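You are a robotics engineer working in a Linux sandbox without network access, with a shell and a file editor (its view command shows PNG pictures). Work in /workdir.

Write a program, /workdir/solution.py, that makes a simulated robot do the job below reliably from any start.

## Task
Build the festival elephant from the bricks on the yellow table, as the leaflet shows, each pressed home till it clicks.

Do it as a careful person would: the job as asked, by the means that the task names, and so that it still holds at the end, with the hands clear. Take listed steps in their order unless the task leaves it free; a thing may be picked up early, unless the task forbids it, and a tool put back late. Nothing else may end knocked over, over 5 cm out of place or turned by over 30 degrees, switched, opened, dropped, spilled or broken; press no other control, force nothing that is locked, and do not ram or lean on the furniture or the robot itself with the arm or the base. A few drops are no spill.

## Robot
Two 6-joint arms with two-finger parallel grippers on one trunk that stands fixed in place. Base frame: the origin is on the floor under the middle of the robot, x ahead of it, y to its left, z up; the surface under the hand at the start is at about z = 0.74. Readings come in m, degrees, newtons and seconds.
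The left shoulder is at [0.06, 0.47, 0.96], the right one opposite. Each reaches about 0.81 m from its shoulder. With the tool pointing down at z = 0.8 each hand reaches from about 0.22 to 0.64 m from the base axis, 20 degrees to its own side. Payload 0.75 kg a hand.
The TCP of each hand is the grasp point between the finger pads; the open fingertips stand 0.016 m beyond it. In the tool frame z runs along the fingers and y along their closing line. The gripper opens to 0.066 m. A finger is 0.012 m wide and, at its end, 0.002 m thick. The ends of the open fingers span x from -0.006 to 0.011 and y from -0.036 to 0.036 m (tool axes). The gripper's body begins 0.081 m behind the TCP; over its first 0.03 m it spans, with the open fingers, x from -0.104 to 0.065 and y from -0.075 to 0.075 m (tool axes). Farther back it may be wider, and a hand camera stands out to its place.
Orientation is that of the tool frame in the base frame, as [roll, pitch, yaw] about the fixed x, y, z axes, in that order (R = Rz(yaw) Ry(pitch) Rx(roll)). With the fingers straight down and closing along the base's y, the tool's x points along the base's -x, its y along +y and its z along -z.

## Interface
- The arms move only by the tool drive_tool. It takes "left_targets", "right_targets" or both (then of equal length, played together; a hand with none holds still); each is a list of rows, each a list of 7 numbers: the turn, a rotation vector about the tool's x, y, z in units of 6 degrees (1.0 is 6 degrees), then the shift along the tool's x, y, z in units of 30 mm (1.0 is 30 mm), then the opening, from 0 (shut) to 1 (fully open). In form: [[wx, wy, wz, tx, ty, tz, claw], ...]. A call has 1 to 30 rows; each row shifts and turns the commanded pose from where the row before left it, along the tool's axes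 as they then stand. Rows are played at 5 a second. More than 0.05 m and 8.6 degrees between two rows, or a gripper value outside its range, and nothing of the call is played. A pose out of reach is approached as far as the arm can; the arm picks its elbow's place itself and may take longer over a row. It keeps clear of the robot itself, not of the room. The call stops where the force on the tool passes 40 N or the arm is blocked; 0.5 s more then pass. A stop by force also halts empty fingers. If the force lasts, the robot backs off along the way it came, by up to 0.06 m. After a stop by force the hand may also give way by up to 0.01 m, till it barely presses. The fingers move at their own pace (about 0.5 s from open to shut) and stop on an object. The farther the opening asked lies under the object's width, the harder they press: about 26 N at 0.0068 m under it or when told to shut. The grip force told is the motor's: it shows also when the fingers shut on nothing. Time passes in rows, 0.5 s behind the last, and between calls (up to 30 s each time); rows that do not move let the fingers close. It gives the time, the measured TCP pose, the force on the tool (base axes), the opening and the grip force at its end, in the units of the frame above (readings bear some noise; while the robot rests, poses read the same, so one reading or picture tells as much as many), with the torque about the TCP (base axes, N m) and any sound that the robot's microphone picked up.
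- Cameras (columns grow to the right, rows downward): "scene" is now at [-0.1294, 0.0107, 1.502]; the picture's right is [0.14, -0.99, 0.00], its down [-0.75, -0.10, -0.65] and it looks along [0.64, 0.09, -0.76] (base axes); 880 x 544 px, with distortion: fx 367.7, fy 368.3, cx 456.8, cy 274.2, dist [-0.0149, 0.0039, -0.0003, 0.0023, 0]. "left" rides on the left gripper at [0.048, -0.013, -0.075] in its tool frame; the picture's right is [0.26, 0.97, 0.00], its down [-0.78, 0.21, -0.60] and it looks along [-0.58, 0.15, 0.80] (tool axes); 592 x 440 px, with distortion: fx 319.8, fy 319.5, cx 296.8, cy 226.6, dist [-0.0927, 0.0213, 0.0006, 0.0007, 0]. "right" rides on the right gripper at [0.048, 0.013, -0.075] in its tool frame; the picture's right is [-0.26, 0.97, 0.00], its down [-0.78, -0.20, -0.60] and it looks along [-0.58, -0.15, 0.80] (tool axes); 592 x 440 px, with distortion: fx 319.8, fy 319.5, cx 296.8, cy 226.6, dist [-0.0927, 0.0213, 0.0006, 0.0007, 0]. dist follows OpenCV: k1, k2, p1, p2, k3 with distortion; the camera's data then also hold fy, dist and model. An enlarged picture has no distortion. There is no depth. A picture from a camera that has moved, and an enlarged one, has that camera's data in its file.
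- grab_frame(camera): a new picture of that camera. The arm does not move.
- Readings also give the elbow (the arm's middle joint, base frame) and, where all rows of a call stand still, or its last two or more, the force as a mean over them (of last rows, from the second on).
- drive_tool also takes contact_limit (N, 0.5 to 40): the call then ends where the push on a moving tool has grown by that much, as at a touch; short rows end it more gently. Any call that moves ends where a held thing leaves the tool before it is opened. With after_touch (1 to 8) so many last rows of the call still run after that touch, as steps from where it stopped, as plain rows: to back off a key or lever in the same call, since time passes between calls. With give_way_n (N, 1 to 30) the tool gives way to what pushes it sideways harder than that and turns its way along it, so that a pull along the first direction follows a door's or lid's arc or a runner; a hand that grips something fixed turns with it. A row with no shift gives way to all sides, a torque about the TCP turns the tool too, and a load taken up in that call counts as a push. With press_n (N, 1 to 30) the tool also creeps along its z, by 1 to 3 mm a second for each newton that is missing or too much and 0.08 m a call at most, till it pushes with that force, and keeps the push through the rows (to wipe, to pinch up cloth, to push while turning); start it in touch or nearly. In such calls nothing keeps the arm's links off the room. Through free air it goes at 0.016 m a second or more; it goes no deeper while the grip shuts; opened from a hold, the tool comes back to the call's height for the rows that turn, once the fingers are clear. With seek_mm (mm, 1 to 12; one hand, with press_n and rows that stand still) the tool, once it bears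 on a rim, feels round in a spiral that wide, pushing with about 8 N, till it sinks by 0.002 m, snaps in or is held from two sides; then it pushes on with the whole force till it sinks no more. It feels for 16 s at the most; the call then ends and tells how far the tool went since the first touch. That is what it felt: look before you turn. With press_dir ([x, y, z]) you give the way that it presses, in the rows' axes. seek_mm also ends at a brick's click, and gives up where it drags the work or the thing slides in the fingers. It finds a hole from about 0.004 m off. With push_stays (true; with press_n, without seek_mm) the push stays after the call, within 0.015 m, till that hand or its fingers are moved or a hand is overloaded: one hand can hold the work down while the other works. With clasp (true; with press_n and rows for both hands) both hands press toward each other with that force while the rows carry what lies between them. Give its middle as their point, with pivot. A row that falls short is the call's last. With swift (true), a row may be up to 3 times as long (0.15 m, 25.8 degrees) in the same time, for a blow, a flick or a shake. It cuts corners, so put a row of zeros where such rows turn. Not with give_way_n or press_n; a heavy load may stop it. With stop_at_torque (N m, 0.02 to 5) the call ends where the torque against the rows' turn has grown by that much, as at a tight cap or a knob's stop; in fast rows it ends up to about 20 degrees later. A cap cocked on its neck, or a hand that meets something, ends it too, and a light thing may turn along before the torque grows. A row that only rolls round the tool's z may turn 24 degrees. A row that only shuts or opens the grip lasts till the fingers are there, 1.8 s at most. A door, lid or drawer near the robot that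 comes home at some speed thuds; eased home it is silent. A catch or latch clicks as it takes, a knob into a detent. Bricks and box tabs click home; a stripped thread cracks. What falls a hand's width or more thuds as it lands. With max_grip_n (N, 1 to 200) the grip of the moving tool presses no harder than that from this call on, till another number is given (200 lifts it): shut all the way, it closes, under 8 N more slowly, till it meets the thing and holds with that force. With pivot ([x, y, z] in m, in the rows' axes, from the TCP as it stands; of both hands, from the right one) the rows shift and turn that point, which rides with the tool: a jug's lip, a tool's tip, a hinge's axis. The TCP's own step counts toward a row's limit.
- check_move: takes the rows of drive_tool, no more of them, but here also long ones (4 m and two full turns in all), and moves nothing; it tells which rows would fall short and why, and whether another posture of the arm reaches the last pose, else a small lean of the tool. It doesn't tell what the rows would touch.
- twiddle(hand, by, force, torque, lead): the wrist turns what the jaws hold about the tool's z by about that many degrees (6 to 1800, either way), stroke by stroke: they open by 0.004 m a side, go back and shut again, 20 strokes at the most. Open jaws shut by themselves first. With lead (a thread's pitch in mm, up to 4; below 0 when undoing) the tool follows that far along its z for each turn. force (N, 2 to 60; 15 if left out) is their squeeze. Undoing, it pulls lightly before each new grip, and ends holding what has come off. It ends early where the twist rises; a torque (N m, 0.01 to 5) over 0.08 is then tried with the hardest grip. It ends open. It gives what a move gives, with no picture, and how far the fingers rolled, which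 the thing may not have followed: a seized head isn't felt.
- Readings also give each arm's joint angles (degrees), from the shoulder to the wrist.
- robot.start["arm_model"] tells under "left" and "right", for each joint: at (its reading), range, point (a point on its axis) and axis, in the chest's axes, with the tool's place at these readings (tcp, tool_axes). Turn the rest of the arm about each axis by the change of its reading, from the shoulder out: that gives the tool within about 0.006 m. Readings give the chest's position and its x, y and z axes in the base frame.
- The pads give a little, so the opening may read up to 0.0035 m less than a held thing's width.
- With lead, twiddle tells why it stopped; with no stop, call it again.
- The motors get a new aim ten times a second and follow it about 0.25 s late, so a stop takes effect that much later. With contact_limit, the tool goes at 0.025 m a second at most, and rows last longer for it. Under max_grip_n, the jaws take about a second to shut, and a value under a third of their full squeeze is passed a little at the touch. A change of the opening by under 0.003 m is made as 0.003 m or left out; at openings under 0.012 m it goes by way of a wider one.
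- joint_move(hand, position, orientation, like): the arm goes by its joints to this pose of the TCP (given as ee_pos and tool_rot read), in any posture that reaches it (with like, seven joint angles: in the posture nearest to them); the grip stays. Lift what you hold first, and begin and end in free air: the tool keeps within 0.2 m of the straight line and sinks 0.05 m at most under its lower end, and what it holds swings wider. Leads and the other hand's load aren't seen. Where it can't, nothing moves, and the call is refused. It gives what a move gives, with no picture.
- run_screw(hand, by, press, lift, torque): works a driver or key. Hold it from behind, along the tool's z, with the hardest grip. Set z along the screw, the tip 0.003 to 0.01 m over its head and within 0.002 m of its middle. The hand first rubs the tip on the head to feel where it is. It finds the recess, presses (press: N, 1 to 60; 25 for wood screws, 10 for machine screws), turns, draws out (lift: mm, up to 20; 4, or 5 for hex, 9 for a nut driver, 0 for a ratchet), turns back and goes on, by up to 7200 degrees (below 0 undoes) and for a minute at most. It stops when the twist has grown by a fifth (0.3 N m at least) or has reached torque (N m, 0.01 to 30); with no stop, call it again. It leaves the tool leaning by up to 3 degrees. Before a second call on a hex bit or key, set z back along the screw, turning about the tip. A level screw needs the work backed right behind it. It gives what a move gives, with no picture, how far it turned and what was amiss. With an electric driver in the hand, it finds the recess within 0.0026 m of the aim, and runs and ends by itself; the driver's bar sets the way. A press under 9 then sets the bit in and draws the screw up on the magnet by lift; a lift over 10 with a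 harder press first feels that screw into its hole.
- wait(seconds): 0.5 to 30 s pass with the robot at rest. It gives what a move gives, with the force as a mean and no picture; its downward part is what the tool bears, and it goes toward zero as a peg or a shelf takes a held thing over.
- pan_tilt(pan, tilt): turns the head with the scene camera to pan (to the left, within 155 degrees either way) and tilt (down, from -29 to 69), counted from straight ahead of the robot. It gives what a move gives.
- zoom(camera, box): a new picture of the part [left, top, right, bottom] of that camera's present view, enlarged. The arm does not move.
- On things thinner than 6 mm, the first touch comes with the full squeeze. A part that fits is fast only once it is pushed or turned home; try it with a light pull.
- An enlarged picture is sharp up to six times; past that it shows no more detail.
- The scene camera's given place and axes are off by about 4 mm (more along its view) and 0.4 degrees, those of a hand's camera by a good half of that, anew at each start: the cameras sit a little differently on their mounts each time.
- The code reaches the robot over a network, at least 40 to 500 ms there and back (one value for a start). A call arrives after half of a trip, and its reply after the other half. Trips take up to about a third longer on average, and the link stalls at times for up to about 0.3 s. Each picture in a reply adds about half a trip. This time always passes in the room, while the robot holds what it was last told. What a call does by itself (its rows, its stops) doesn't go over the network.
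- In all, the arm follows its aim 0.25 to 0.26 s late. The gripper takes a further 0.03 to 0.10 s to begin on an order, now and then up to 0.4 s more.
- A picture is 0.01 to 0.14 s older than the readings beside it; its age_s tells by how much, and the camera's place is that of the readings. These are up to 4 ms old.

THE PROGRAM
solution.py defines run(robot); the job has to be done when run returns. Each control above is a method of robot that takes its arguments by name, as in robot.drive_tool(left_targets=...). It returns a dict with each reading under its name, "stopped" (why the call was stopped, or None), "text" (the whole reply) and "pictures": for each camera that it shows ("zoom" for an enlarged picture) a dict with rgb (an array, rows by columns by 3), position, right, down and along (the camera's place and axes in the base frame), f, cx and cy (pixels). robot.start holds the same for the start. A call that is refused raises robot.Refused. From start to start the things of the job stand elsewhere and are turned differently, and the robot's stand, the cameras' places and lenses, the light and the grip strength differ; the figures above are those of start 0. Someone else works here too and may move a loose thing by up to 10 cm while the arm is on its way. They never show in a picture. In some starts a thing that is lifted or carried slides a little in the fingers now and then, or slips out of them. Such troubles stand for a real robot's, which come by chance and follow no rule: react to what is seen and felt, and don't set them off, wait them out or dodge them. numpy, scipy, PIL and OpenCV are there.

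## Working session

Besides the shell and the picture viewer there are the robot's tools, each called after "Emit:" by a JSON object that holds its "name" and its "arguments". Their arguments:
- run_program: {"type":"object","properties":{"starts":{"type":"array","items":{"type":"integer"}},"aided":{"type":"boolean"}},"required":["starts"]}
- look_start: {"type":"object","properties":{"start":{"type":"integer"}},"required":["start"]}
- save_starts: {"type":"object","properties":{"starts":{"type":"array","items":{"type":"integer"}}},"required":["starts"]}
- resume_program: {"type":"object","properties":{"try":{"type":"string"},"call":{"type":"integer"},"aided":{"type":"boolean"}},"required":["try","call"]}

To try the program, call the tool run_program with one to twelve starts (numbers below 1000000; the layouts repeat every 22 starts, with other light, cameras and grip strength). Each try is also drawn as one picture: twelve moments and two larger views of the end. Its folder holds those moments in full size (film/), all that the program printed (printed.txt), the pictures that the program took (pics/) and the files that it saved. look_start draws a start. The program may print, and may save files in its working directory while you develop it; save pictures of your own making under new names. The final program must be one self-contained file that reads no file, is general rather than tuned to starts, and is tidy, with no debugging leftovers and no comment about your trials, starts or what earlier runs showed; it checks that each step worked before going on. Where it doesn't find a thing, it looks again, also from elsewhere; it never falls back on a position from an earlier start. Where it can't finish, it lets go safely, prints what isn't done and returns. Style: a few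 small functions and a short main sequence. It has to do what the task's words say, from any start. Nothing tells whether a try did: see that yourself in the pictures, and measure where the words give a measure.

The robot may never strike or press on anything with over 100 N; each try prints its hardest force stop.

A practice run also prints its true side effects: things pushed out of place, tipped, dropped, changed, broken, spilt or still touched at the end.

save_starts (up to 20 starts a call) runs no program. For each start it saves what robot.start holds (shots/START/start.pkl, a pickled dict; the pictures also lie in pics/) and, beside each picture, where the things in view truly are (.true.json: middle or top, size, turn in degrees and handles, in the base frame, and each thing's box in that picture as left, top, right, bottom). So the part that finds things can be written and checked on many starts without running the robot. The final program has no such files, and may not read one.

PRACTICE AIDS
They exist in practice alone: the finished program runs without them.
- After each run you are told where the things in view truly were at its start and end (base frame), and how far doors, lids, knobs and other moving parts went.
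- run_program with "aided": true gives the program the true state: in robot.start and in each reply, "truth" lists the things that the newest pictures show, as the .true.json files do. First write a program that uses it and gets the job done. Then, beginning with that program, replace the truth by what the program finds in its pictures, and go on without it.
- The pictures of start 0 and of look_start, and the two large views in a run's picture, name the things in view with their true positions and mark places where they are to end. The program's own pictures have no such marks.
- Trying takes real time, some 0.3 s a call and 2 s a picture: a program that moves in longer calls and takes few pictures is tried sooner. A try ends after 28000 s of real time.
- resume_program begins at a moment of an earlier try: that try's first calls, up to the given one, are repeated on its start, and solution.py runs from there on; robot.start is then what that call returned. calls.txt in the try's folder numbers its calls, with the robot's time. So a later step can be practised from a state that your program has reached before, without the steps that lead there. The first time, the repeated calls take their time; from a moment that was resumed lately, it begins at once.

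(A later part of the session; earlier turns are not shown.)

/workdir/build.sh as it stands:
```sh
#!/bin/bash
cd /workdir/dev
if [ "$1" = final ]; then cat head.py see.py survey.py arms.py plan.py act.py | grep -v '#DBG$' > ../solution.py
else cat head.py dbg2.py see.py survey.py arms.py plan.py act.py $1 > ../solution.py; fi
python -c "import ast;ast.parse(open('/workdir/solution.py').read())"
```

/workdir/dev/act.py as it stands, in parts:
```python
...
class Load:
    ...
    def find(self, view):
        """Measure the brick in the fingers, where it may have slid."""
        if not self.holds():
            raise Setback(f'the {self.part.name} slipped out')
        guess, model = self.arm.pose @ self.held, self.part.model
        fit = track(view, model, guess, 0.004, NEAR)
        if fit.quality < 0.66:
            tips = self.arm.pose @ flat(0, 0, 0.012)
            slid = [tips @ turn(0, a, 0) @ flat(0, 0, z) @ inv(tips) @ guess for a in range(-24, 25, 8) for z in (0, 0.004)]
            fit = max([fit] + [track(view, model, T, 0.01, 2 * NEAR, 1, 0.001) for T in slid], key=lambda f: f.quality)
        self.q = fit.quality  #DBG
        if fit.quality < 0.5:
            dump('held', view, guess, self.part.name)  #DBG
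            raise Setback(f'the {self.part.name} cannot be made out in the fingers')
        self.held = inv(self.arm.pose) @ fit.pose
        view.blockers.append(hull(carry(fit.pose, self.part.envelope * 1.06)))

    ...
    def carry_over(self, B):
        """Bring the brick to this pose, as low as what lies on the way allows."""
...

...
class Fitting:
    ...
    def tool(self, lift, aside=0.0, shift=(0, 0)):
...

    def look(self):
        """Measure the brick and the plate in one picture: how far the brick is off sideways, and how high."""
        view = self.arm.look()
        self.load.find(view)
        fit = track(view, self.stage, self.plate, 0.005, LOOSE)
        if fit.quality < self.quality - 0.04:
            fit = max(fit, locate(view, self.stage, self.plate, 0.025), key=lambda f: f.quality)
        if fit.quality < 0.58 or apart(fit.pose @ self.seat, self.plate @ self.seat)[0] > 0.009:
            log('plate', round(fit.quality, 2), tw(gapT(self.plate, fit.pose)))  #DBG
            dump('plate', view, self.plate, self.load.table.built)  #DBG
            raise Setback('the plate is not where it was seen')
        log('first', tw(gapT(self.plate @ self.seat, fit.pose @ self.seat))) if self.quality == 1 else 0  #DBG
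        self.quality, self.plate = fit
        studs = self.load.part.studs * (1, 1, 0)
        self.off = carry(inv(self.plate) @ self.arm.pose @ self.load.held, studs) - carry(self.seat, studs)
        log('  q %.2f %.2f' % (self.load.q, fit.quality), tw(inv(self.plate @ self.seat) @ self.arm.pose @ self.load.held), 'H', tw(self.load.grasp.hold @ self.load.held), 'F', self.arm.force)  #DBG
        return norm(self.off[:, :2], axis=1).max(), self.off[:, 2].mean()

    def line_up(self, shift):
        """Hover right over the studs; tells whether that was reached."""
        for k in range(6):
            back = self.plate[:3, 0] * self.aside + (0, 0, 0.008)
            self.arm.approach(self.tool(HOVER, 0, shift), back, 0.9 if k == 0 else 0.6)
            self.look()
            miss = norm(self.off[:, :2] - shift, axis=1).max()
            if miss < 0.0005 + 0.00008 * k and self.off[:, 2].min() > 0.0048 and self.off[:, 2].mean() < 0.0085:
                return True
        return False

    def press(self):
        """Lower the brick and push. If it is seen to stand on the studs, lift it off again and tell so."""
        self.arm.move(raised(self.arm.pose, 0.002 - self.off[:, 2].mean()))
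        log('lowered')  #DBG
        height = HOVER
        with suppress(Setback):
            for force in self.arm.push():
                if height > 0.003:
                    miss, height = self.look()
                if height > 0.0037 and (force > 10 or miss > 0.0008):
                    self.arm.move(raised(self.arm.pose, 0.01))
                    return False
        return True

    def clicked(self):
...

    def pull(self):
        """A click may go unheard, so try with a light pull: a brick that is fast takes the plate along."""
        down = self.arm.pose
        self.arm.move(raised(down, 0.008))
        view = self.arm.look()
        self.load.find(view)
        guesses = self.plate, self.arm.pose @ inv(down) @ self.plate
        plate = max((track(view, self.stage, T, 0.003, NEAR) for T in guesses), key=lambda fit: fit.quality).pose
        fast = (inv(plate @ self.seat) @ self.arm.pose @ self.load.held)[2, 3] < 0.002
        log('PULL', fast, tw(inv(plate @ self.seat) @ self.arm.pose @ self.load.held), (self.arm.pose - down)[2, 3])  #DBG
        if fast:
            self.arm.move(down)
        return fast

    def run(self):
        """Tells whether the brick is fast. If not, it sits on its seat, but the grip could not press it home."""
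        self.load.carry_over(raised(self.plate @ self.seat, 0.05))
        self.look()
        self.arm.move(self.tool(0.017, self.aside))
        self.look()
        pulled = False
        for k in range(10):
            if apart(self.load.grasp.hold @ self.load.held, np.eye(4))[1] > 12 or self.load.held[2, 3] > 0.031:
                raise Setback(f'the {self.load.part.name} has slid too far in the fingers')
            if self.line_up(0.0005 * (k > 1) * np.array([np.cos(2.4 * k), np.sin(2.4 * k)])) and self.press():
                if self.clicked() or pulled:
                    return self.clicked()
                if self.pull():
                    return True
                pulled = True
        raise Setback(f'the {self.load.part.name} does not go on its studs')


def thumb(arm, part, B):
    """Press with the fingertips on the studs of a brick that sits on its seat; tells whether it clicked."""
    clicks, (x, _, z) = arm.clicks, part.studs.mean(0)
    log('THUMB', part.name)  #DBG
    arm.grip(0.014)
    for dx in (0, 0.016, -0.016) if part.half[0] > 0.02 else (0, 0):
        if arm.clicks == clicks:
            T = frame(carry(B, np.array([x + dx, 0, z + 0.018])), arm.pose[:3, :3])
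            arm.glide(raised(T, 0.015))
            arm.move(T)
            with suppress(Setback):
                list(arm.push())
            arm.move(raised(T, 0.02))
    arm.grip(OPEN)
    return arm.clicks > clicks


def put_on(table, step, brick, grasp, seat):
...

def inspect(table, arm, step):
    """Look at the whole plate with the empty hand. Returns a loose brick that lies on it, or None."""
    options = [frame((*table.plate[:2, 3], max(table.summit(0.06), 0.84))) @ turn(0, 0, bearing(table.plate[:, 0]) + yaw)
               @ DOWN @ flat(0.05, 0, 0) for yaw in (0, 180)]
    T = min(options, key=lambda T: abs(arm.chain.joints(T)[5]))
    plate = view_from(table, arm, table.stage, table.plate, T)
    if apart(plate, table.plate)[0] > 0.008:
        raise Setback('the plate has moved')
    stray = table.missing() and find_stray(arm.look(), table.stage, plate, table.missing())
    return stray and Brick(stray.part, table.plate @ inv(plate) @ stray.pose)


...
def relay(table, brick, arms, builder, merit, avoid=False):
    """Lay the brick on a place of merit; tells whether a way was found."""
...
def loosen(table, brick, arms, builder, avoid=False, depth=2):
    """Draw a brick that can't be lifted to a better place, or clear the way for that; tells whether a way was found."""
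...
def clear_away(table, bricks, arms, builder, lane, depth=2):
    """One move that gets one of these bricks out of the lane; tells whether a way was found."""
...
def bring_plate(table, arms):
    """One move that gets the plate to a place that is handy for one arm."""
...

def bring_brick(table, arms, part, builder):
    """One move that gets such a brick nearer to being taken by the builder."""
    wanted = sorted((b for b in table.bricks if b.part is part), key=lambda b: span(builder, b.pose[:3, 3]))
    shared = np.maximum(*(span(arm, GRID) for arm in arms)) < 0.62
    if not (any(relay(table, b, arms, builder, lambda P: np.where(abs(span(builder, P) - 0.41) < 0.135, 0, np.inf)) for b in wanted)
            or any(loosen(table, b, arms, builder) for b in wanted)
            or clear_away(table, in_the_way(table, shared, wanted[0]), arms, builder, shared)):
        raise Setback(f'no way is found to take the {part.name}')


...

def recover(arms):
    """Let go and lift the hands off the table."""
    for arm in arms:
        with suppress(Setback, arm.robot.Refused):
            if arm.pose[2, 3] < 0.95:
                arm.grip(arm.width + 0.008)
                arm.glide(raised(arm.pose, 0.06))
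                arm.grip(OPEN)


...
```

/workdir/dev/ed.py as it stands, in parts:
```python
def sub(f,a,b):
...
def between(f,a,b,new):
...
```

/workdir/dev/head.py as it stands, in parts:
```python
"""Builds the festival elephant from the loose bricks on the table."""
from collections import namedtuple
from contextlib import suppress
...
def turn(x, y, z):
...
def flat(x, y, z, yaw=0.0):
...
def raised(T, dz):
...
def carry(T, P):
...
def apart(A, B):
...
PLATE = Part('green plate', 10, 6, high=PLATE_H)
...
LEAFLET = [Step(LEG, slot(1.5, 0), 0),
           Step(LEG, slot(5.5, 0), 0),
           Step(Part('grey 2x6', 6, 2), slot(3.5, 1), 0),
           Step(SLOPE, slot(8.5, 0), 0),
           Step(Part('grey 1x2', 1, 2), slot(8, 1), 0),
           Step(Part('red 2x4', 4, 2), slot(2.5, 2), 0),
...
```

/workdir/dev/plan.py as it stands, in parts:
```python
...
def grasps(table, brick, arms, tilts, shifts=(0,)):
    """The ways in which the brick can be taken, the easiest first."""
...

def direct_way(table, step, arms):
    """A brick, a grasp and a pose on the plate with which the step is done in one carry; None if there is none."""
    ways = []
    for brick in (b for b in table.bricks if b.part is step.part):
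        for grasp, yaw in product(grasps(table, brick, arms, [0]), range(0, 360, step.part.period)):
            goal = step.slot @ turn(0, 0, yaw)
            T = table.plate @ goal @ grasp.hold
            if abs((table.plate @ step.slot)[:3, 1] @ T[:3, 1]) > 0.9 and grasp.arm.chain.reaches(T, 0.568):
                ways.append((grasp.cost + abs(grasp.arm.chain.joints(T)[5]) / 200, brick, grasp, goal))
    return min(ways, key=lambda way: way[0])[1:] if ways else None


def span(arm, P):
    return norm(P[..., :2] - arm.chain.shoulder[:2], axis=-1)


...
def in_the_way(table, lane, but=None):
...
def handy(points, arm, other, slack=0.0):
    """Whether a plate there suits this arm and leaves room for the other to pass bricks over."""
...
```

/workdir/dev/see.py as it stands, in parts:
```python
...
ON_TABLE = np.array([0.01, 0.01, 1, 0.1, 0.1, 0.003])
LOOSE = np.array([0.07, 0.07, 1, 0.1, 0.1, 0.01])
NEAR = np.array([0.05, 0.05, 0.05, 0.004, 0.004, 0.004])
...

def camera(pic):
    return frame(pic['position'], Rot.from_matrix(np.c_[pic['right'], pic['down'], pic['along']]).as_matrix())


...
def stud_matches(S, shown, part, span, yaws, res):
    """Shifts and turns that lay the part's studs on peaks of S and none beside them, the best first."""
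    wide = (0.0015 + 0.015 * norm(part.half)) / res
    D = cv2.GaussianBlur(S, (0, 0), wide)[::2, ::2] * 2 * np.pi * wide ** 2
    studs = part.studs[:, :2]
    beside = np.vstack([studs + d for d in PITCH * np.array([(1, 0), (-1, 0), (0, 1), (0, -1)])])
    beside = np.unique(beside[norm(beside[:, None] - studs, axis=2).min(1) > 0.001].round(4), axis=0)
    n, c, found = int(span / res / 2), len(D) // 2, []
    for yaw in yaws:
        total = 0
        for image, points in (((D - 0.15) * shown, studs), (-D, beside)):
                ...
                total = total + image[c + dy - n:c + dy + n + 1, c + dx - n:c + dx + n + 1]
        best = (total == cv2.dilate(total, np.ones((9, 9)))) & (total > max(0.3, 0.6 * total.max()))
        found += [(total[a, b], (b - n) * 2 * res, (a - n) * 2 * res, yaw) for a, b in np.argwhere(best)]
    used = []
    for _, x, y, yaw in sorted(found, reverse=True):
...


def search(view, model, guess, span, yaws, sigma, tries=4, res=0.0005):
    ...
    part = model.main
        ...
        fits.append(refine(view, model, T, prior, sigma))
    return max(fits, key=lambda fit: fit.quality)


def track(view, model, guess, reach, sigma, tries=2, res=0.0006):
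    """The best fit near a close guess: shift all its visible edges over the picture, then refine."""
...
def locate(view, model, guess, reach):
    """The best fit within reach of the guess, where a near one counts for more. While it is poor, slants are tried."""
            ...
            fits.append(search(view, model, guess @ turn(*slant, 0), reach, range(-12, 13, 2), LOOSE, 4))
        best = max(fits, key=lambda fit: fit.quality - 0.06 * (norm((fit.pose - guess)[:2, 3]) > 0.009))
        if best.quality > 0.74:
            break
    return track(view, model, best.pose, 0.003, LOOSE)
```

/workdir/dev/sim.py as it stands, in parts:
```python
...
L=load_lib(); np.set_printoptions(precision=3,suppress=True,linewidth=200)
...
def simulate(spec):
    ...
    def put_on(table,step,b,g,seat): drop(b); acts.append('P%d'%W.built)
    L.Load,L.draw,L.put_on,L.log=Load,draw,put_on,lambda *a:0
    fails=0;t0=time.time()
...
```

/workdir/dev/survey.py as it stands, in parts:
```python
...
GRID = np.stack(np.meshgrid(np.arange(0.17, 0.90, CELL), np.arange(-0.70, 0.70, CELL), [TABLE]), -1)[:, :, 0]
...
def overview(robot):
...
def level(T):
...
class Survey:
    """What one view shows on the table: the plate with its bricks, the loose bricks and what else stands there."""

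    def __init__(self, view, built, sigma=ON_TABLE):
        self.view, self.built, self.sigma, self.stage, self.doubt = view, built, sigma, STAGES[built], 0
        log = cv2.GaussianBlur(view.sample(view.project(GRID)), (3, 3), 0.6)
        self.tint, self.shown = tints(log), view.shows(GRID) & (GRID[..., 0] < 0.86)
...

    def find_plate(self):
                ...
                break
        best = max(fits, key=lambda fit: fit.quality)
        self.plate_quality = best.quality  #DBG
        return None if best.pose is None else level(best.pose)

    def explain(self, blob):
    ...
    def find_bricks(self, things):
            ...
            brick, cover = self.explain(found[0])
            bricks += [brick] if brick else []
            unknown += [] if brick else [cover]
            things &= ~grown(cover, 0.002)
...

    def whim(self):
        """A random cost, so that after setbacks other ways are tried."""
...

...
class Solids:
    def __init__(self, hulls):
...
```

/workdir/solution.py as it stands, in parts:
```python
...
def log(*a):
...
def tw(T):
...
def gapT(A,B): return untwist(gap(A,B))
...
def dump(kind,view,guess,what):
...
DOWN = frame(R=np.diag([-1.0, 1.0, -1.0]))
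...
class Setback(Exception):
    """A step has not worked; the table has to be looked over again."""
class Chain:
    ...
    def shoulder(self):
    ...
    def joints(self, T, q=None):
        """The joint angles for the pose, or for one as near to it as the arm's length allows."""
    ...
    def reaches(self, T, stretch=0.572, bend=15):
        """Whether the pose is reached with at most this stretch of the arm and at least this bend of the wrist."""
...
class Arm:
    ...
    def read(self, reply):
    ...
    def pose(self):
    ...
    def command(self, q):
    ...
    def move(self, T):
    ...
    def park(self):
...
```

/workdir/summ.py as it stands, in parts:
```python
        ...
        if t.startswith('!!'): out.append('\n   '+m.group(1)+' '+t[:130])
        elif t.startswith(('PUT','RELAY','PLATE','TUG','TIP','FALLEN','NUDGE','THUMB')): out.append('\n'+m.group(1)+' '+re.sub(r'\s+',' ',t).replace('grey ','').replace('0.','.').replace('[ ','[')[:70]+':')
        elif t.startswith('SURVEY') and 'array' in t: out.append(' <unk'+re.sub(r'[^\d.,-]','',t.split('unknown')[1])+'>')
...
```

```bash
cd /workdir/dev; python - <<'E'
from ed import *
between('act.py','    def look(self):\n        """Measure the brick and the plate','    def line_up(','''    def look(self, lifted=np.eye(4)):
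        """Measure the brick and the plate in one picture: how far the brick is off sideways, and how high.

        The plate may have come along with this move of the hand."""
        view = self.arm.look()
        self.load.find(view)
        for guess, reach in ((self.plate, 0), (lifted @ self.plate, 0), (self.plate, 0.025)):
            new = locate(view, self.stage, guess, reach) if reach else track(view, self.stage, guess, 0.005, LOOSE)
        fit = track(view, self.stage, self.plate, 0.005, LOOSE)
''')
between('act.py','    def look(self, lifted','    def line_up(','''    def look(self, *guesses):
        """Measure the brick and the plate in one picture: how far the brick is off sideways, and how high."""
        view = self.arm.look()
        self.load.find(view)
        fit = best(track(view, self.stage, T, 0.005, LOOSE) for T in (self.plate, *guesses))
        if fit.quality < self.quality - 0.04:
            fit = best([fit, locate(view, self.stage, self.plate, 0.025)])
        shift, angle = apart(fit.pose @ self.seat, self.plate @ self.seat)
        if fit.quality < 0.56 or (shift > 0.009 or angle > 3) and not guesses:
            log('plate', round(fit.quality, 2), tw(gapT(self.plate, fit.pose)))  #DBG
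            dump('plate', view, self.plate, self.load.table.built)  #DBG
            raise Setback('the plate is not where it was seen')
        log('first', tw(gapT(self.plate @ self.seat, fit.pose @ self.seat))) if self.quality == 1 else 0  #DBG
        self.quality, self.plate = fit
        studs = self.load.part.studs * (1, 1, 0)
        self.off = carry(inv(self.plate) @ self.arm.pose @ self.load.held, studs) - carry(self.seat, studs)
        log('  q %.2f %.2f' % (self.load.q, fit.quality), tw(inv(self.plate @ self.seat) @ self.arm.pose @ self.load.held), 'H', tw(self.load.grasp.hold @ self.load.held), 'F', self.arm.force)  #DBG
        return norm(self.off[:, :2], axis=1).max(), self.off[:, 2].mean()

''')
between('act.py','    def pull(self):','def thumb(','''    def pull(self):
        """A click may go unheard, so try with a light pull: a brick that is fast takes the plate along."""
        down = self.arm.pose
        self.arm.move(raised(down, 0.008))
        fast = self.look(self.arm.pose @ inv(down) @ self.plate)[1] < 0.002
        log('PULL', fast, (self.arm.pose - down)[2, 3])  #DBG
        if fast:
            self.arm.move(down)
        return fast

    def run(self):
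        """Tells whether the brick is fast. If not, it sits on its seat, but the grip could not press it home."""
        if apart(self.load.origin, self.plate @ self.seat)[0] > 0.008 or self.look()[1] > 0.0037:
            self.load.carry_over(raised(self.plate @ self.seat, 0.05))
            self.look()
            self.arm.move(self.tool(0.017, self.aside))
            self.look()
        pulled = False
        for k in range(10):
            if apart(self.load.grasp.hold @ self.load.held, np.eye(4))[1] > 12 or self.load.held[2, 3] > 0.031:
                raise Setback(f'the {self.load.part.name} has slid too far in the fingers')
            shift = 0.0005 * (k > 1) * np.array([np.cos(2.4 * k), np.sin(2.4 * k)])
            if (self.off[:, 2].mean() <= 0.0037 or self.line_up(shift)) and self.press():
                if self.clicked() or pulled:
                    return self.clicked()
                if self.pull():
                    return True
                pulled = True
        raise Setback(f'the {self.load.part.name} does not go on its studs')


''')
sub('act.py',"self.arm.move(raised(self.arm.pose, 0.002 - self.off[:, 2].mean()))","self.arm.move(raised(self.arm.pose, min(0, 0.002 - self.off[:, 2].mean())))")
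sub('act.py','def inspect(table, arm, step):','def inspect(table, arm):')
between('act.py','def bring_brick(','def recover(','''def bring_brick(table, arms, wanted, builder):
    """One move that gets one of these bricks nearer to being taken by the builder."""
    wanted = sorted(wanted, key=lambda b: span(builder, b.pose[:3, 3]))
    shared = np.maximum(*(span(arm, GRID) for arm in arms)) < 0.62

    def merit(P):
        return np.where(abs(span(builder, P) - 0.41) < 0.135, 0, np.inf)

    if not (any(relay(table, b, arms, builder, merit) for b in wanted)
            or any(loosen(table, b, arms, builder) for b in wanted)
            or clear_away(table, in_the_way(table, shared, wanted[0]), arms, builder, shared)):
        raise Setback(f'no way is found to take the {wanted[0].part.name}')


def look_over(robot, arms, built, doubt):
    """Survey the table from the head, with the arms out of the way."""
    for arm in arms:
        arm.park()
    table = Survey(overview(robot), built, doubt=doubt)
    log('SURVEY', built, 'plate q %.2f' % table.plate_quality, None if table.plate is None else table.plate[:2, 3], len(table.bricks), 'unknown', [GRID[u].mean(0)[:2] for u in table.unknown])  #DBG
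    if table.plate is None:
        raise Setback('the plate is not to be seen')
    return table


def look_for(table, arms, part):
    """Such bricks on the table. Where the head shows none, the hands look behind the platform and the model."""
    for (x, y, yaw), arm in product(((0.33, 0.08, 0), (0.33, 0.36, 0), (0.5, 0.2, 45), (0.33, 0.55, 0)), arms):
        if any(b.part is part for b in table.bricks):
            break
        for each in arms:
            each.park()
        side = np.sign(arm.chain.shoulder[1])
        arm.command(arm.chain.joints(flat(x, side * y, 0.93, side * (95 + yaw)) @ DOWN))
        table.bricks += [b for b in Survey(arm.look(), table.built, LOOSE).bricks
                         if all(norm((b.pose - known.pose)[:2, 3]) > 0.03 for known in table.bricks)]
        log('SWEEP', arm.hand, [(b.part.name, b.pose[:2, 3]) for b in table.bricks if b.part is part])  #DBG
        arm.park()
    if found := [b for b in table.bricks if b.part is part]:
        return found
    raise Setback(f'the {part.name} is not to be seen')


def advance(table, arms):
    """Do the next thing that is needed; tells whether that put a brick on."""
    step = LEAFLET[table.built]
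    seat = (table.plate @ step.slot)[:3, 3]
    builder, other = sorted(arms, key=lambda arm: span(arm, seat))
    suits = handy(table.plate[:3, 3], builder, other, 0.04)
    if not (suits or table.built and 0.28 < span(builder, seat) < 0.55 and seat[0] > 0.27):
        bring_plate(table, arms)
        return False
    stray = (step.part in table.missing() or direct_way(table, step, table.bricks, builder)) and inspect(table, builder)
    log('STRAY', stray.part.name, tw(inv(table.plate @ step.slot) @ stray.pose)) if stray else 0  #DBG
    wanted = [stray] if stray else look_for(table, arms, step.part)
    if way := direct_way(table, step, wanted, builder):
        log('PUT', table.built, step.part.name, way[1].arm.hand, way[0].pose[:2, 3])  #DBG
        put_on(table, step, *way)
    else:
        bring_brick(table, arms, wanted, builder)
    return bool(way)


''')
between('plan.py','def direct_way(','def span(','''def direct_way(table, step, bricks, arm):
    """One of the bricks, a grasp and a pose on the plate with which the step is done in one carry; or None."""
    ways = []
    for brick in (b for b in bricks if b.part is step.part):
        for grasp, yaw in product(grasps(table, brick, [arm], [0]), range(0, 360, step.part.period)):
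            seat = step.slot @ turn(0, 0, yaw)
            T, (shift, angle) = table.plate @ seat @ grasp.hold, apart(brick.pose, table.plate @ seat)
            if abs((table.plate @ step.slot)[:3, 1] @ T[:3, 1]) > 0.9 and arm.chain.reaches(T, 0.568):
                ways.append((grasp.cost + abs(arm.chain.joints(T)[5]) / 200 + angle * (shift < 0.008), brick, grasp, seat))
    return min(ways, key=lambda way: way[0])[1:] if ways else None


''')
sub('see.py','def camera(pic):','''def best(fits):
    return max(fits, key=lambda fit: fit.quality)


def camera(pic):''')
s=open('see.py').read()
s=s.replace("        best = (total ==","        peaks = (total ==").replace("np.argwhere(best)","np.argwhere(peaks)").replace("return max(fits, key=lambda fit: fit.quality)\n\n\ndef track","return best(fits)\n\n\ndef track").replace("return max(fits, key=lambda fit: fit.quality)\n\n\ndef locate","return best(fits)\n\n\ndef locate")
s=s.replace("        best = max(fits, key=lambda fit: fit.quality - 0.06","        top = max(fits, key=lambda fit: fit.quality - 0.06").replace("if best.quality > 0.74","if top.quality > 0.74").replace("track(view, model, best.pose, 0.003","track(view, model, top.pose, 0.003")
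open('see.py','w').write(s)
sub('survey.py','''        best = max(fits, key=lambda fit: fit.quality)
        self.plate_quality = best.quality  #DBG
        return None if best.pose is None else level(best.pose)
''','''        self.plate_quality = best(fits).quality  #DBG
        return None if best(fits).pose is None else level(best(fits).pose)
''')
sub('act.py',"fit = max([fit] + [track(view, model, T, 0.01, 2 * NEAR, 1, 0.001) for T in slid], key=lambda f: f.quality)","fit = best([fit] + [track(view, model, T, 0.01, 2 * NEAR, 1, 0.001) for T in slid])")
sub('survey.py','def __init__(self, view, built, sigma=ON_TABLE):','def __init__(self, view, built, sigma=ON_TABLE, doubt=0):')
sub('survey.py','STAGES[built], 0\n','STAGES[built], doubt\n')
sub('survey.py','''            bricks += [brick] if brick else []
''','''            bricks += [brick] if brick and not self.over_plate(brick.pose) else []
''')
sub('survey.py','''    def whim(self):''','''    def over_plate(self, T):
        return self.plate is not None and (abs((inv(self.plate) @ T)[:2, 3]) < PLATE.half + 0.006).all()

    def missing(self):
        """The parts still to be built in that are not seen on the table."""
        return Counter(step.part for step in LEAFLET[self.built:]) - Counter(b.part for b in self.bricks)

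    def whim(self):''')
sub('head.py','from collections import namedtuple','from collections import Counter, namedtuple')
sub('sim.py',"    L.Load,L.draw,","    L.inspect=lambda *a:None\n    L.Load,L.draw,")
s=open('../summ.py').read().replace("'THUMB')","'THUMB','STRAY','SWEEP','PULL')"); open('../summ.py','w').write(s)
E
cd ..; ./build.sh; grep -n "best" solution.py | head -20; cd dev; python sim.py 4 11
```

```text
206:def best(fits):
345:    """Shifts and turns that lay the part's studs on peaks of S and none beside them, the best first."""
367:    """The best fit near the guess: match the studs over shifts and turns, then refine on the edges."""
382:    return best(fits)
386:    """The best fit near a close guess: shift all its visible edges over the picture, then refine."""
397:    return best(fits)
401:    """The best fit within reach of the guess, where a near one counts for more. While it is poor, slants are tried."""
524:        self.plate_quality = best(fits).quality  #DBG
525:        return None if best(fits).pose is None else level(best(fits).pose)
528:        """The upright brick that accounts best for the blob, with the cells that it covers."""
1051:            fit = best([fit] + [track(view, model, T, 0.01, 2 * NEAR, 1, 0.001) for T in slid])
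1102:        fit = best(track(view, self.stage, T, 0.005, LOOSE) for T in (self.plate, *guesses))
1104:            fit = best([fit, locate(view, self.stage, self.plate, 0.025)])
4 OK 17 2s TUG-40
11 OK 21 5s PLATE15 HOOK-40
```

Emit:
{"name": "run_program", "arguments": {"starts": [4,11,3]}}

```text
start 4: the program ran to its end; ended at 891 s after 706 calls; force stops 0; side effects: none; picture: runs/029_start4/film.png
truly, at the start (base frame, m): green base plate middle [0.39, 0.274, 0.745], turned -79.0 degrees; grey two-by-two brick middle [0.592, 0.406, 0.752], turned -24.0 degrees; grey two-by-two brick middle [0.643, -0.058, 0.752], turned -68.0 degrees; grey two-by-six brick middle [0.609, 0.106, 0.752], turned 8.0 degrees; grey two-by-two sloped brick middle [0.513, 0.185, 0.752], turned 12.0 degrees; grey one-by-two brick middle [0.319, 0.417, 0.752], turned 169.0 degrees; red two-by-four brick middle [0.513, -0.08, 0.752], turned -154.0 degrees; grey two-by-four brick middle [0.427, 0.012, 0.752], turned -82.0 degrees; pink two-by-four brick middle [0.487, 0.125, 0.752], turned 9.0 degrees; grey two-by-two sloped brick middle [0.553, 0.326, 0.752], turned 110.0 degrees; blue two-by-two brick middle [0.542, 0.254, 0.752], turned -47.0 degrees; orange round brick middle [0.212, -0.001, 0.752], turned -170.0 degrees
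truly, at the end (base frame, m): green base plate middle [0.395, 0.273, 0.745], turned -79.0 degrees; grey two-by-two brick middle [0.403, 0.226, 0.758], turned -79.0 degrees; grey two-by-two brick middle [0.391, 0.289, 0.758], turned 11.0 degrees; grey two-by-six brick middle [0.397, 0.257, 0.777], turned -79.0 degrees; grey two-by-two sloped brick middle [0.513, 0.185, 0.752], turned 12.0 degrees; grey one-by-two brick middle [0.329, 0.433, 0.748], turned -176.0 degrees; red two-by-four brick middle [0.513, -0.08, 0.752], turned -154.0 degrees; grey two-by-four brick middle [0.427, 0.012, 0.752], turned -82.0 degrees; pink two-by-four brick middle [0.487, 0.125, 0.752], turned 9.0 degrees; grey two-by-two sloped brick middle [0.383, 0.336, 0.758], turned 101.0 degrees; blue two-by-two brick middle [0.542, 0.254, 0.752], turned -47.0 degrees; orange round brick middle [0.212, -0.001, 0.752], turned -170.0 degrees
the left hand was stopped: stopped in row 4 (left hand): the held thing left the tool; the commanded pose is now the measured one
the grey 1x2 is not to be seen
the grey 1x2 is not to be seen
the grey 1x2 is not to be seen
the grey 1x2 is not to be seen
the grey 1x2 is not to be seen
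the grey 1x2 is not to be seen
the grey 1x2 is not to be seen
the grey 1x2 is not to be seen
the grey 1x2 is not to be seen
the grey 1x2 is not to be seen
the grey 1x2 is not to be seen
built 4

start 11: the program ran to its end; ended at 886 s after 778 calls; force stops 0; side effects: none; picture: runs/029_start11/film.png
truly, at the start (base frame, m): green base plate middle [0.354, 0.065, 0.745], turned -67.0 degrees; grey two-by-two brick middle [0.637, 0.125, 0.752], turned -129.0 degrees; grey two-by-two brick middle [0.568, -0.179, 0.752], turned 100.0 degrees; grey two-by-six brick middle [0.39, 0.431, 0.752], turned -27.0 degrees; grey two-by-two sloped brick middle [0.486, 0.056, 0.752], turned 98.0 degrees; grey one-by-two brick middle [0.5, 0.222, 0.752], turned -15.0 degrees; red two-by-four brick middle [0.492, -0.091, 0.752], turned 143.0 degrees; grey two-by-four brick middle [0.573, 0.009, 0.752], turned 38.0 degrees; pink two-by-four brick middle [0.219, -0.08, 0.752], turned 94.0 degrees; grey two-by-two sloped brick middle [0.418, 0.198, 0.752], turned -27.0 degrees; blue two-by-two brick middle [0.438, 0.272, 0.752], turned -1.0 degrees; orange round brick middle [0.519, 0.128, 0.752], turned 68.0 degrees
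truly, at the end (base frame, m): green base plate middle [0.375, 0.169, 0.745], turned -68.0 degrees; grey two-by-two brick middle [0.393, 0.125, 0.758], turned -158.0 degrees; grey two-by-two brick middle [0.369, 0.184, 0.758], turned 112.0 degrees; grey two-by-six brick middle [0.381, 0.154, 0.777], turned -68.0 degrees; grey two-by-two sloped brick middle [0.357, 0.213, 0.816], turned 112.0 degrees; grey one-by-two brick middle [0.354, 0.221, 0.777], turned 22.0 degrees; red two-by-four brick middle [0.387, 0.139, 0.797], turned -68.0 degrees; grey two-by-four brick middle [0.363, 0.199, 0.797], turned 112.0 degrees; pink two-by-four brick middle [0.369, 0.184, 0.816], turned -158.0 degrees; grey two-by-two sloped brick middle [0.351, 0.228, 0.758], turned 112.0 degrees; blue two-by-two brick middle [0.387, 0.14, 0.816], turned -68.0 degrees; orange round brick middle [0.387, 0.14, 0.835], turned 22.0 degrees
built 11

start 3: the program ran to its end; ended at 778 s after 815 calls; force stops 1, the hardest at 41 N; side effects: none; picture: runs/029_start3/film.png
truly, at the start (base frame, m): green base plate middle [0.302, 0.004, 0.745], turned -70.0 degrees; grey two-by-two brick middle [0.426, -0.138, 0.752], turned 115.0 degrees; grey two-by-two brick middle [0.564, -0.106, 0.752], turned 23.0 degrees; grey two-by-six brick middle [0.582, 0.099, 0.752], turned 60.0 degrees; grey two-by-two sloped brick middle [0.66, 0.1, 0.752], turned -162.0 degrees; grey one-by-two brick middle [0.396, 0.183, 0.752], turned 121.0 degrees; red two-by-four brick middle [0.469, -0.289, 0.752], turned 91.0 degrees; grey two-by-four brick middle [0.482, -0.132, 0.752], turned 82.0 degrees; pink two-by-four brick middle [0.287, -0.3, 0.752], turned -23.0 degrees;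 grey two-by-two sloped brick middle [0.485, 0.195, 0.752], turned 53.0 degrees; blue two-by-two brick middle [0.59, 0.306, 0.752], turned 21.0 degrees; orange round brick middle [0.547, 0.005, 0.752], turned 77.0 degrees
truly, at the end (base frame, m): green base plate middle [0.364, 0.192, 0.745], turned -67.0 degrees; grey two-by-two brick middle [0.382, 0.148, 0.758], turned 113.0 degrees; grey two-by-two brick middle [0.358, 0.207, 0.758], turned 23.0 degrees; grey two-by-six brick middle [0.37, 0.178, 0.777], turned -67.0 degrees; grey two-by-two sloped brick middle [0.345, 0.237, 0.816], turned 113.0 degrees; grey one-by-two brick middle [0.342, 0.244, 0.777], turned 23.0 degrees; red two-by-four brick middle [0.376, 0.163, 0.797], turned 113.0 degrees; grey two-by-four brick middle [0.352, 0.222, 0.797], turned 113.0 degrees; pink two-by-four brick middle [0.358, 0.207, 0.816], turned -157.0 degrees; grey two-by-two sloped brick middle [0.339, 0.251, 0.758], turned 113.0 degrees; blue two-by-two brick middle [0.376, 0.163, 0.816], turned -67.0 degrees; orange round brick middle [0.376, 0.163, 0.835], turned 113.0 degrees
built 11
```

```bash
cd /workdir; python summ.py 029 | grep -v "SWEEP.*\[\]\|1x2 is not to be" | cut -c1-130; grep -B9 -m1 "left the tool" runs/029_start4/log.txt | cut -c1-150
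```

```text
== 029_start11

12 RELAY slope [.414 .199] left t0 [.522 .308]: s76 s76 s76 G
38 PLATE left [.349 .066] t0 [.001 .154]: s89
58 RELAY 2x2 [.634 .127] left t-37 [.586 .372]: s76 s81 s78 G s84
88 PUT 0 2x2 left [.586 .37 ]: s79 s8 s78 G.....Lp.*p
128 RELAY 2x2 [.566 -.179] right t-10 [.346 .02 ]: s81 s82 s8 G s82
157 PUT 1 2x2 left [.35 .024]: s8 s79 s8 G...Lp.*p s81
194 PUT 2 2x6 left [.384 .432]: s83 s85 s84 s84 G....Lp.p.*p s78
239 PUT 3 slope left [.522 .309]: s7 s75 s74 G...Lp.p..Lp.*p s75
286 PUT 4 1x2 left [.496 .223]: s74 s73 s79 G....Lp.*p
324 RELAY red 2x4 [.49 -.091] right t20 [.33 .004]: s88 s87 s87 G s73
355 PUT 5 red 2x4 left [.332 .009]: s84 s84 s85 s85 s84 G...Lp.p.pp*p
400 RELAY 2x4 [.57 .01] right t-37 [.33 .004]: s75 s78 s76 s75 s77 G s73
436 PUT 6 2x4 left [.332 .005]: s8 s78 s8 G....Lp.......Lp.p.*p s76
508 SWEEP right [('pink 2x4', array([.216, -.08 ]))]:
509 TUG pink 2x4 [.216 -.08 ] right t-40 yaw -90 False [.07 .005]: s8
530 RELAY pink 2x4 [.28 -.072] right t0 [.314 .004]: s86 s81 s82 s82 G s76
562 PUT 7 pink 2x4 left [.313 .005]: s85 s83 s8 G....Lp.*p
600 RELAY slope [.483 .057] left t-10 [.346 .02 ]: s75 s74 s75 s75 s74 s75 G s7
638 PUT 8 slope left [.346 .022]: s76 s75 s73 s73 G...Lp.*p s69
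678 PUT 9 blue 2x2 left [.434 .273]: s82 s83 s84 G.....Lp.pppp*p
723 RELAY orange round [.515 .13 ] left t-10 [.522 .212]: s81 s77 s75 G s68
752 PUT 10 orange round left [.522 .213]: s81 s8 s78 G...Lp.*p
== 029_start3

12 RELAY 1x2 [.391 .186] left t0 [.474 .276]: s79 s79 s78 G
38 PLATE left [.303 .007] t0 [.047 .213]: s88
58 RELAY 2x2 [.423 -.132] right t0 [.346 .004]: s83 s83 s8 G s84
86 PUT 0 2x2 left [.352 .003]: s83 s81 s83 G....Lp.*p
123 RELAY 2x2 [.559 -.1 ] right t-20 [.41 .052]: s82 s8 s76 G s83
151 PUT 1 2x2 left [.416 .051]: s81 s81 s79 s82 G...Lp.p.pppp.
180 PULL True .008689829915941472:
196 TUG 2x6 [.579 .103] left t-40 yaw 99 False [-.066 .024]: s81 s82
218 PUT 2 2x6 left [.551 .194]: s85 s86 s84 G....Lp.p.*p s77
259 PUT 3 slope left [.48 .199]: s75 s75 s76 G....Lp.p.pp*p s75
303 PUT 4 1x2 left [.473 .273]: s81 s81 s77 G...Lp.p....Lp.p...Lp.pp*p
367 RELAY red 2x4 [.466 -.283] right t0 [.314 -.012]: s88 s87 s85 G s72
396 PUT 5 red 2x4 left [.322 -.011]: s85 s83 s82 s84 s81 s8 G.....Lp.p.p*p
449 RELAY 2x4 [.48 -.127] right t0 [.33 .004]: s81 s79 s78 G s74
478 PUT 6 2x4 left [.336 .003]: s79 s8 s79 G...Lp.p...Lp.p.*p
527 RELAY pink 2x4 [.287 -.295] right t0 [.314 -.012]: s87 s83 s82 G s76
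556 PUT 7 pink 2x4 left [.319 -.014]: s86 s84 s82 G......Lp.*p
600 TUG slope [.655 .105] left t-40 yaw -20 True [-.104 .078]: s74
622 RELAY slope [.555 .183] left t-10 [.538 .212]: s81 s79 s76 G s71
651 PUT 8 slope left [.536 .214]: s81 s79 s8 G.....Lp.p*p s71
695 PUT 9 blue 2x2 left [.584 .309]: s84 s82 s83 s81 s82 s83 s82 G.....Lp.*p
748 RELAY orange round [.541 .009] left t-37 [.394 .052]: s72 s7 s66 s65 s66 G s7
783 PUT 10 orange round left [.392 .054]: s82 s8 s77 G.....Lp.*p
== 029_start4
 s89
15 PUT 0 2x2 left [.596 .407]: s82 s82 s78 G......Lp.*p
58 TUG 2x2 [.648 -.058] right t-40 yaw -170 True [-.028 -.064]: s78
80 RELAY 2x2 [.621 -.115] right t-30 [.346 .004]: s85 s84 s82 s83 s82 s83 s83 G s88
122 PUT 1 2x2 left [.345 .003]: s83 s79 s81 G...Lp.p*p
157 RELAY 2x6 [.613 .106] left t-37 [.346 .1 ]: s82 s8 s78 G s87
187 PUT 2 2x6 left [.346 .096]: s87 s86 s85 G....Lp.p.p.*p s83
231 PUT 3 slope left [.557 .326]: s79 s78 s77 G....Lp.p.*p s82
274 PUT 4 1x2 left [.322 .418]: s78 s77 s74 G
   283 !! the left hand was stopped: stopped in row 4 (left hand): the held thing left the tool; the commanded pose is now the mea
[274 290s]    stray orange round 0.0299 0.65 -0.008
[274 291s]    stray orange round 0.0491 0.66 -0.008
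[274 291s] PUT 4 grey 1x2 left [0.322 0.418]
[277 293s] sight grey 1x2 0.78 (-0.5 -0.1 -0.3 | 0.4 0.3 -0.3)
[279 294s] sight grey 1x2 0.77 (0.0 -0.3 0.2 | -0.4 -0.2 0.1)
[279 294s] off (-0.1 1.3 -33.0 | 0.2 0.3 -0.1)
[281 296s] sight grey 1x2 0.74 (-0.3 0.1 0.2 | -0.2 -0.1 0.1)
[281 296s] off (-0.4 1.0 -1.7 | 0.1 0.3 0.2)
[282 298s] gripped 0.0304 (-0.6 -0.3 0.1 | -0.2 -0.1 -0.1)
[283 299s] !! the left hand was stopped: stopped in row 4 (left hand): the held thing left the tool; the commanded pose is now the measured one
```

```bash
cd /workdir
grep -A3 -m1 "left the tool" runs/029_start4/log.txt | cut -c1-170; sed -n '282,290p' runs/029_start4/calls.txt | tr '\n' ';'
cat > dev/r6.py <<'E'
def go(robot,arms):
    arm=arms[0]
    table=look_over(robot,arms,4,0)
    P=np.array([0.329,0.433,0.748])
    for yaw,tilt in ((0,0),(90,0),(-90,0),(150,0),(0,30)):
        T=flat(*P,yaw)@DOWN@turn(0,tilt,0)@flat(0,0,-0.09)
        arm.command(arm.chain.joints(T)); arm.look()
    arm.park()
E
python res.py 4 dev/r6.py
```

```text
[283 299s] !! the left hand was stopped: stopped in row 4 (left hand): the held thing left the tool; the commanded pose is now the measured one
[297 312s] SURVEY 4 plate q 0.86 [0.397 0.273] 5 unknown [array([0.337, 0.437])]
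[299 315s] sight green plate 0.82 (0.3 0.3 0.3 | -0.0 -0.2 0.1)
[300 316s]    stray grey 1x2 0.0107 0.72 -0.008
282 263.5 s drive_tool;283 264.8 s drive_tool;284 266.1 s drive_tool;285 267.4 s drive_tool;286 268.8 s drive_tool;287 269.9 s drive_tool;288 271.9 s joint_move;289 272.1 s grab_frame;290 272.3 s zoom;
```

Emit:
{"name": "resume_program", "arguments": {"try": "029_start4", "call": 286}}

```text
start 4: the program ran to its end; ended at 295 s after 24 calls; force stops 0; side effects: none; picture: runs/030_start4/film.png
truly, at the start (base frame, m): green base plate middle [0.39, 0.274, 0.745], turned -79.0 degrees; grey two-by-two brick middle [0.592, 0.406, 0.752], turned -24.0 degrees; grey two-by-two brick middle [0.643, -0.058, 0.752], turned -68.0 degrees; grey two-by-six brick middle [0.609, 0.106, 0.752], turned 8.0 degrees; grey two-by-two sloped brick middle [0.513, 0.185, 0.752], turned 12.0 degrees; grey one-by-two brick middle [0.319, 0.417, 0.752], turned 169.0 degrees; red two-by-four brick middle [0.513, -0.08, 0.752], turned -154.0 degrees; grey two-by-four brick middle [0.427, 0.012, 0.752], turned -82.0 degrees; pink two-by-four brick middle [0.487, 0.125, 0.752], turned 9.0 degrees; grey two-by-two sloped brick middle [0.553, 0.326, 0.752], turned 110.0 degrees; blue two-by-two brick middle [0.542, 0.254, 0.752], turned -47.0 degrees; orange round brick middle [0.212, -0.001, 0.752], turned -170.0 degrees
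truly, at the end (base frame, m): green base plate middle [0.395, 0.273, 0.745], turned -79.0 degrees; grey two-by-two brick middle [0.403, 0.226, 0.758], turned -79.0 degrees; grey two-by-two brick middle [0.391, 0.289, 0.758], turned 11.0 degrees; grey two-by-six brick middle [0.397, 0.257, 0.777], turned -79.0 degrees; grey two-by-two sloped brick middle [0.513, 0.185, 0.752], turned 12.0 degrees; grey one-by-two brick middle [0.329, 0.433, 0.748], turned -176.0 degrees; red two-by-four brick middle [0.513, -0.08, 0.752], turned -154.0 degrees; grey two-by-four brick middle [0.427, 0.012, 0.752], turned -82.0 degrees; pink two-by-four brick middle [0.487, 0.125, 0.752], turned 9.0 degrees; grey two-by-two sloped brick middle [0.383, 0.336, 0.758], turned 101.0 degrees; blue two-by-two brick middle [0.542, 0.254, 0.752], turned -47.0 degrees; orange round brick middle [0.212, -0.001, 0.752], turned -170.0 degrees
```

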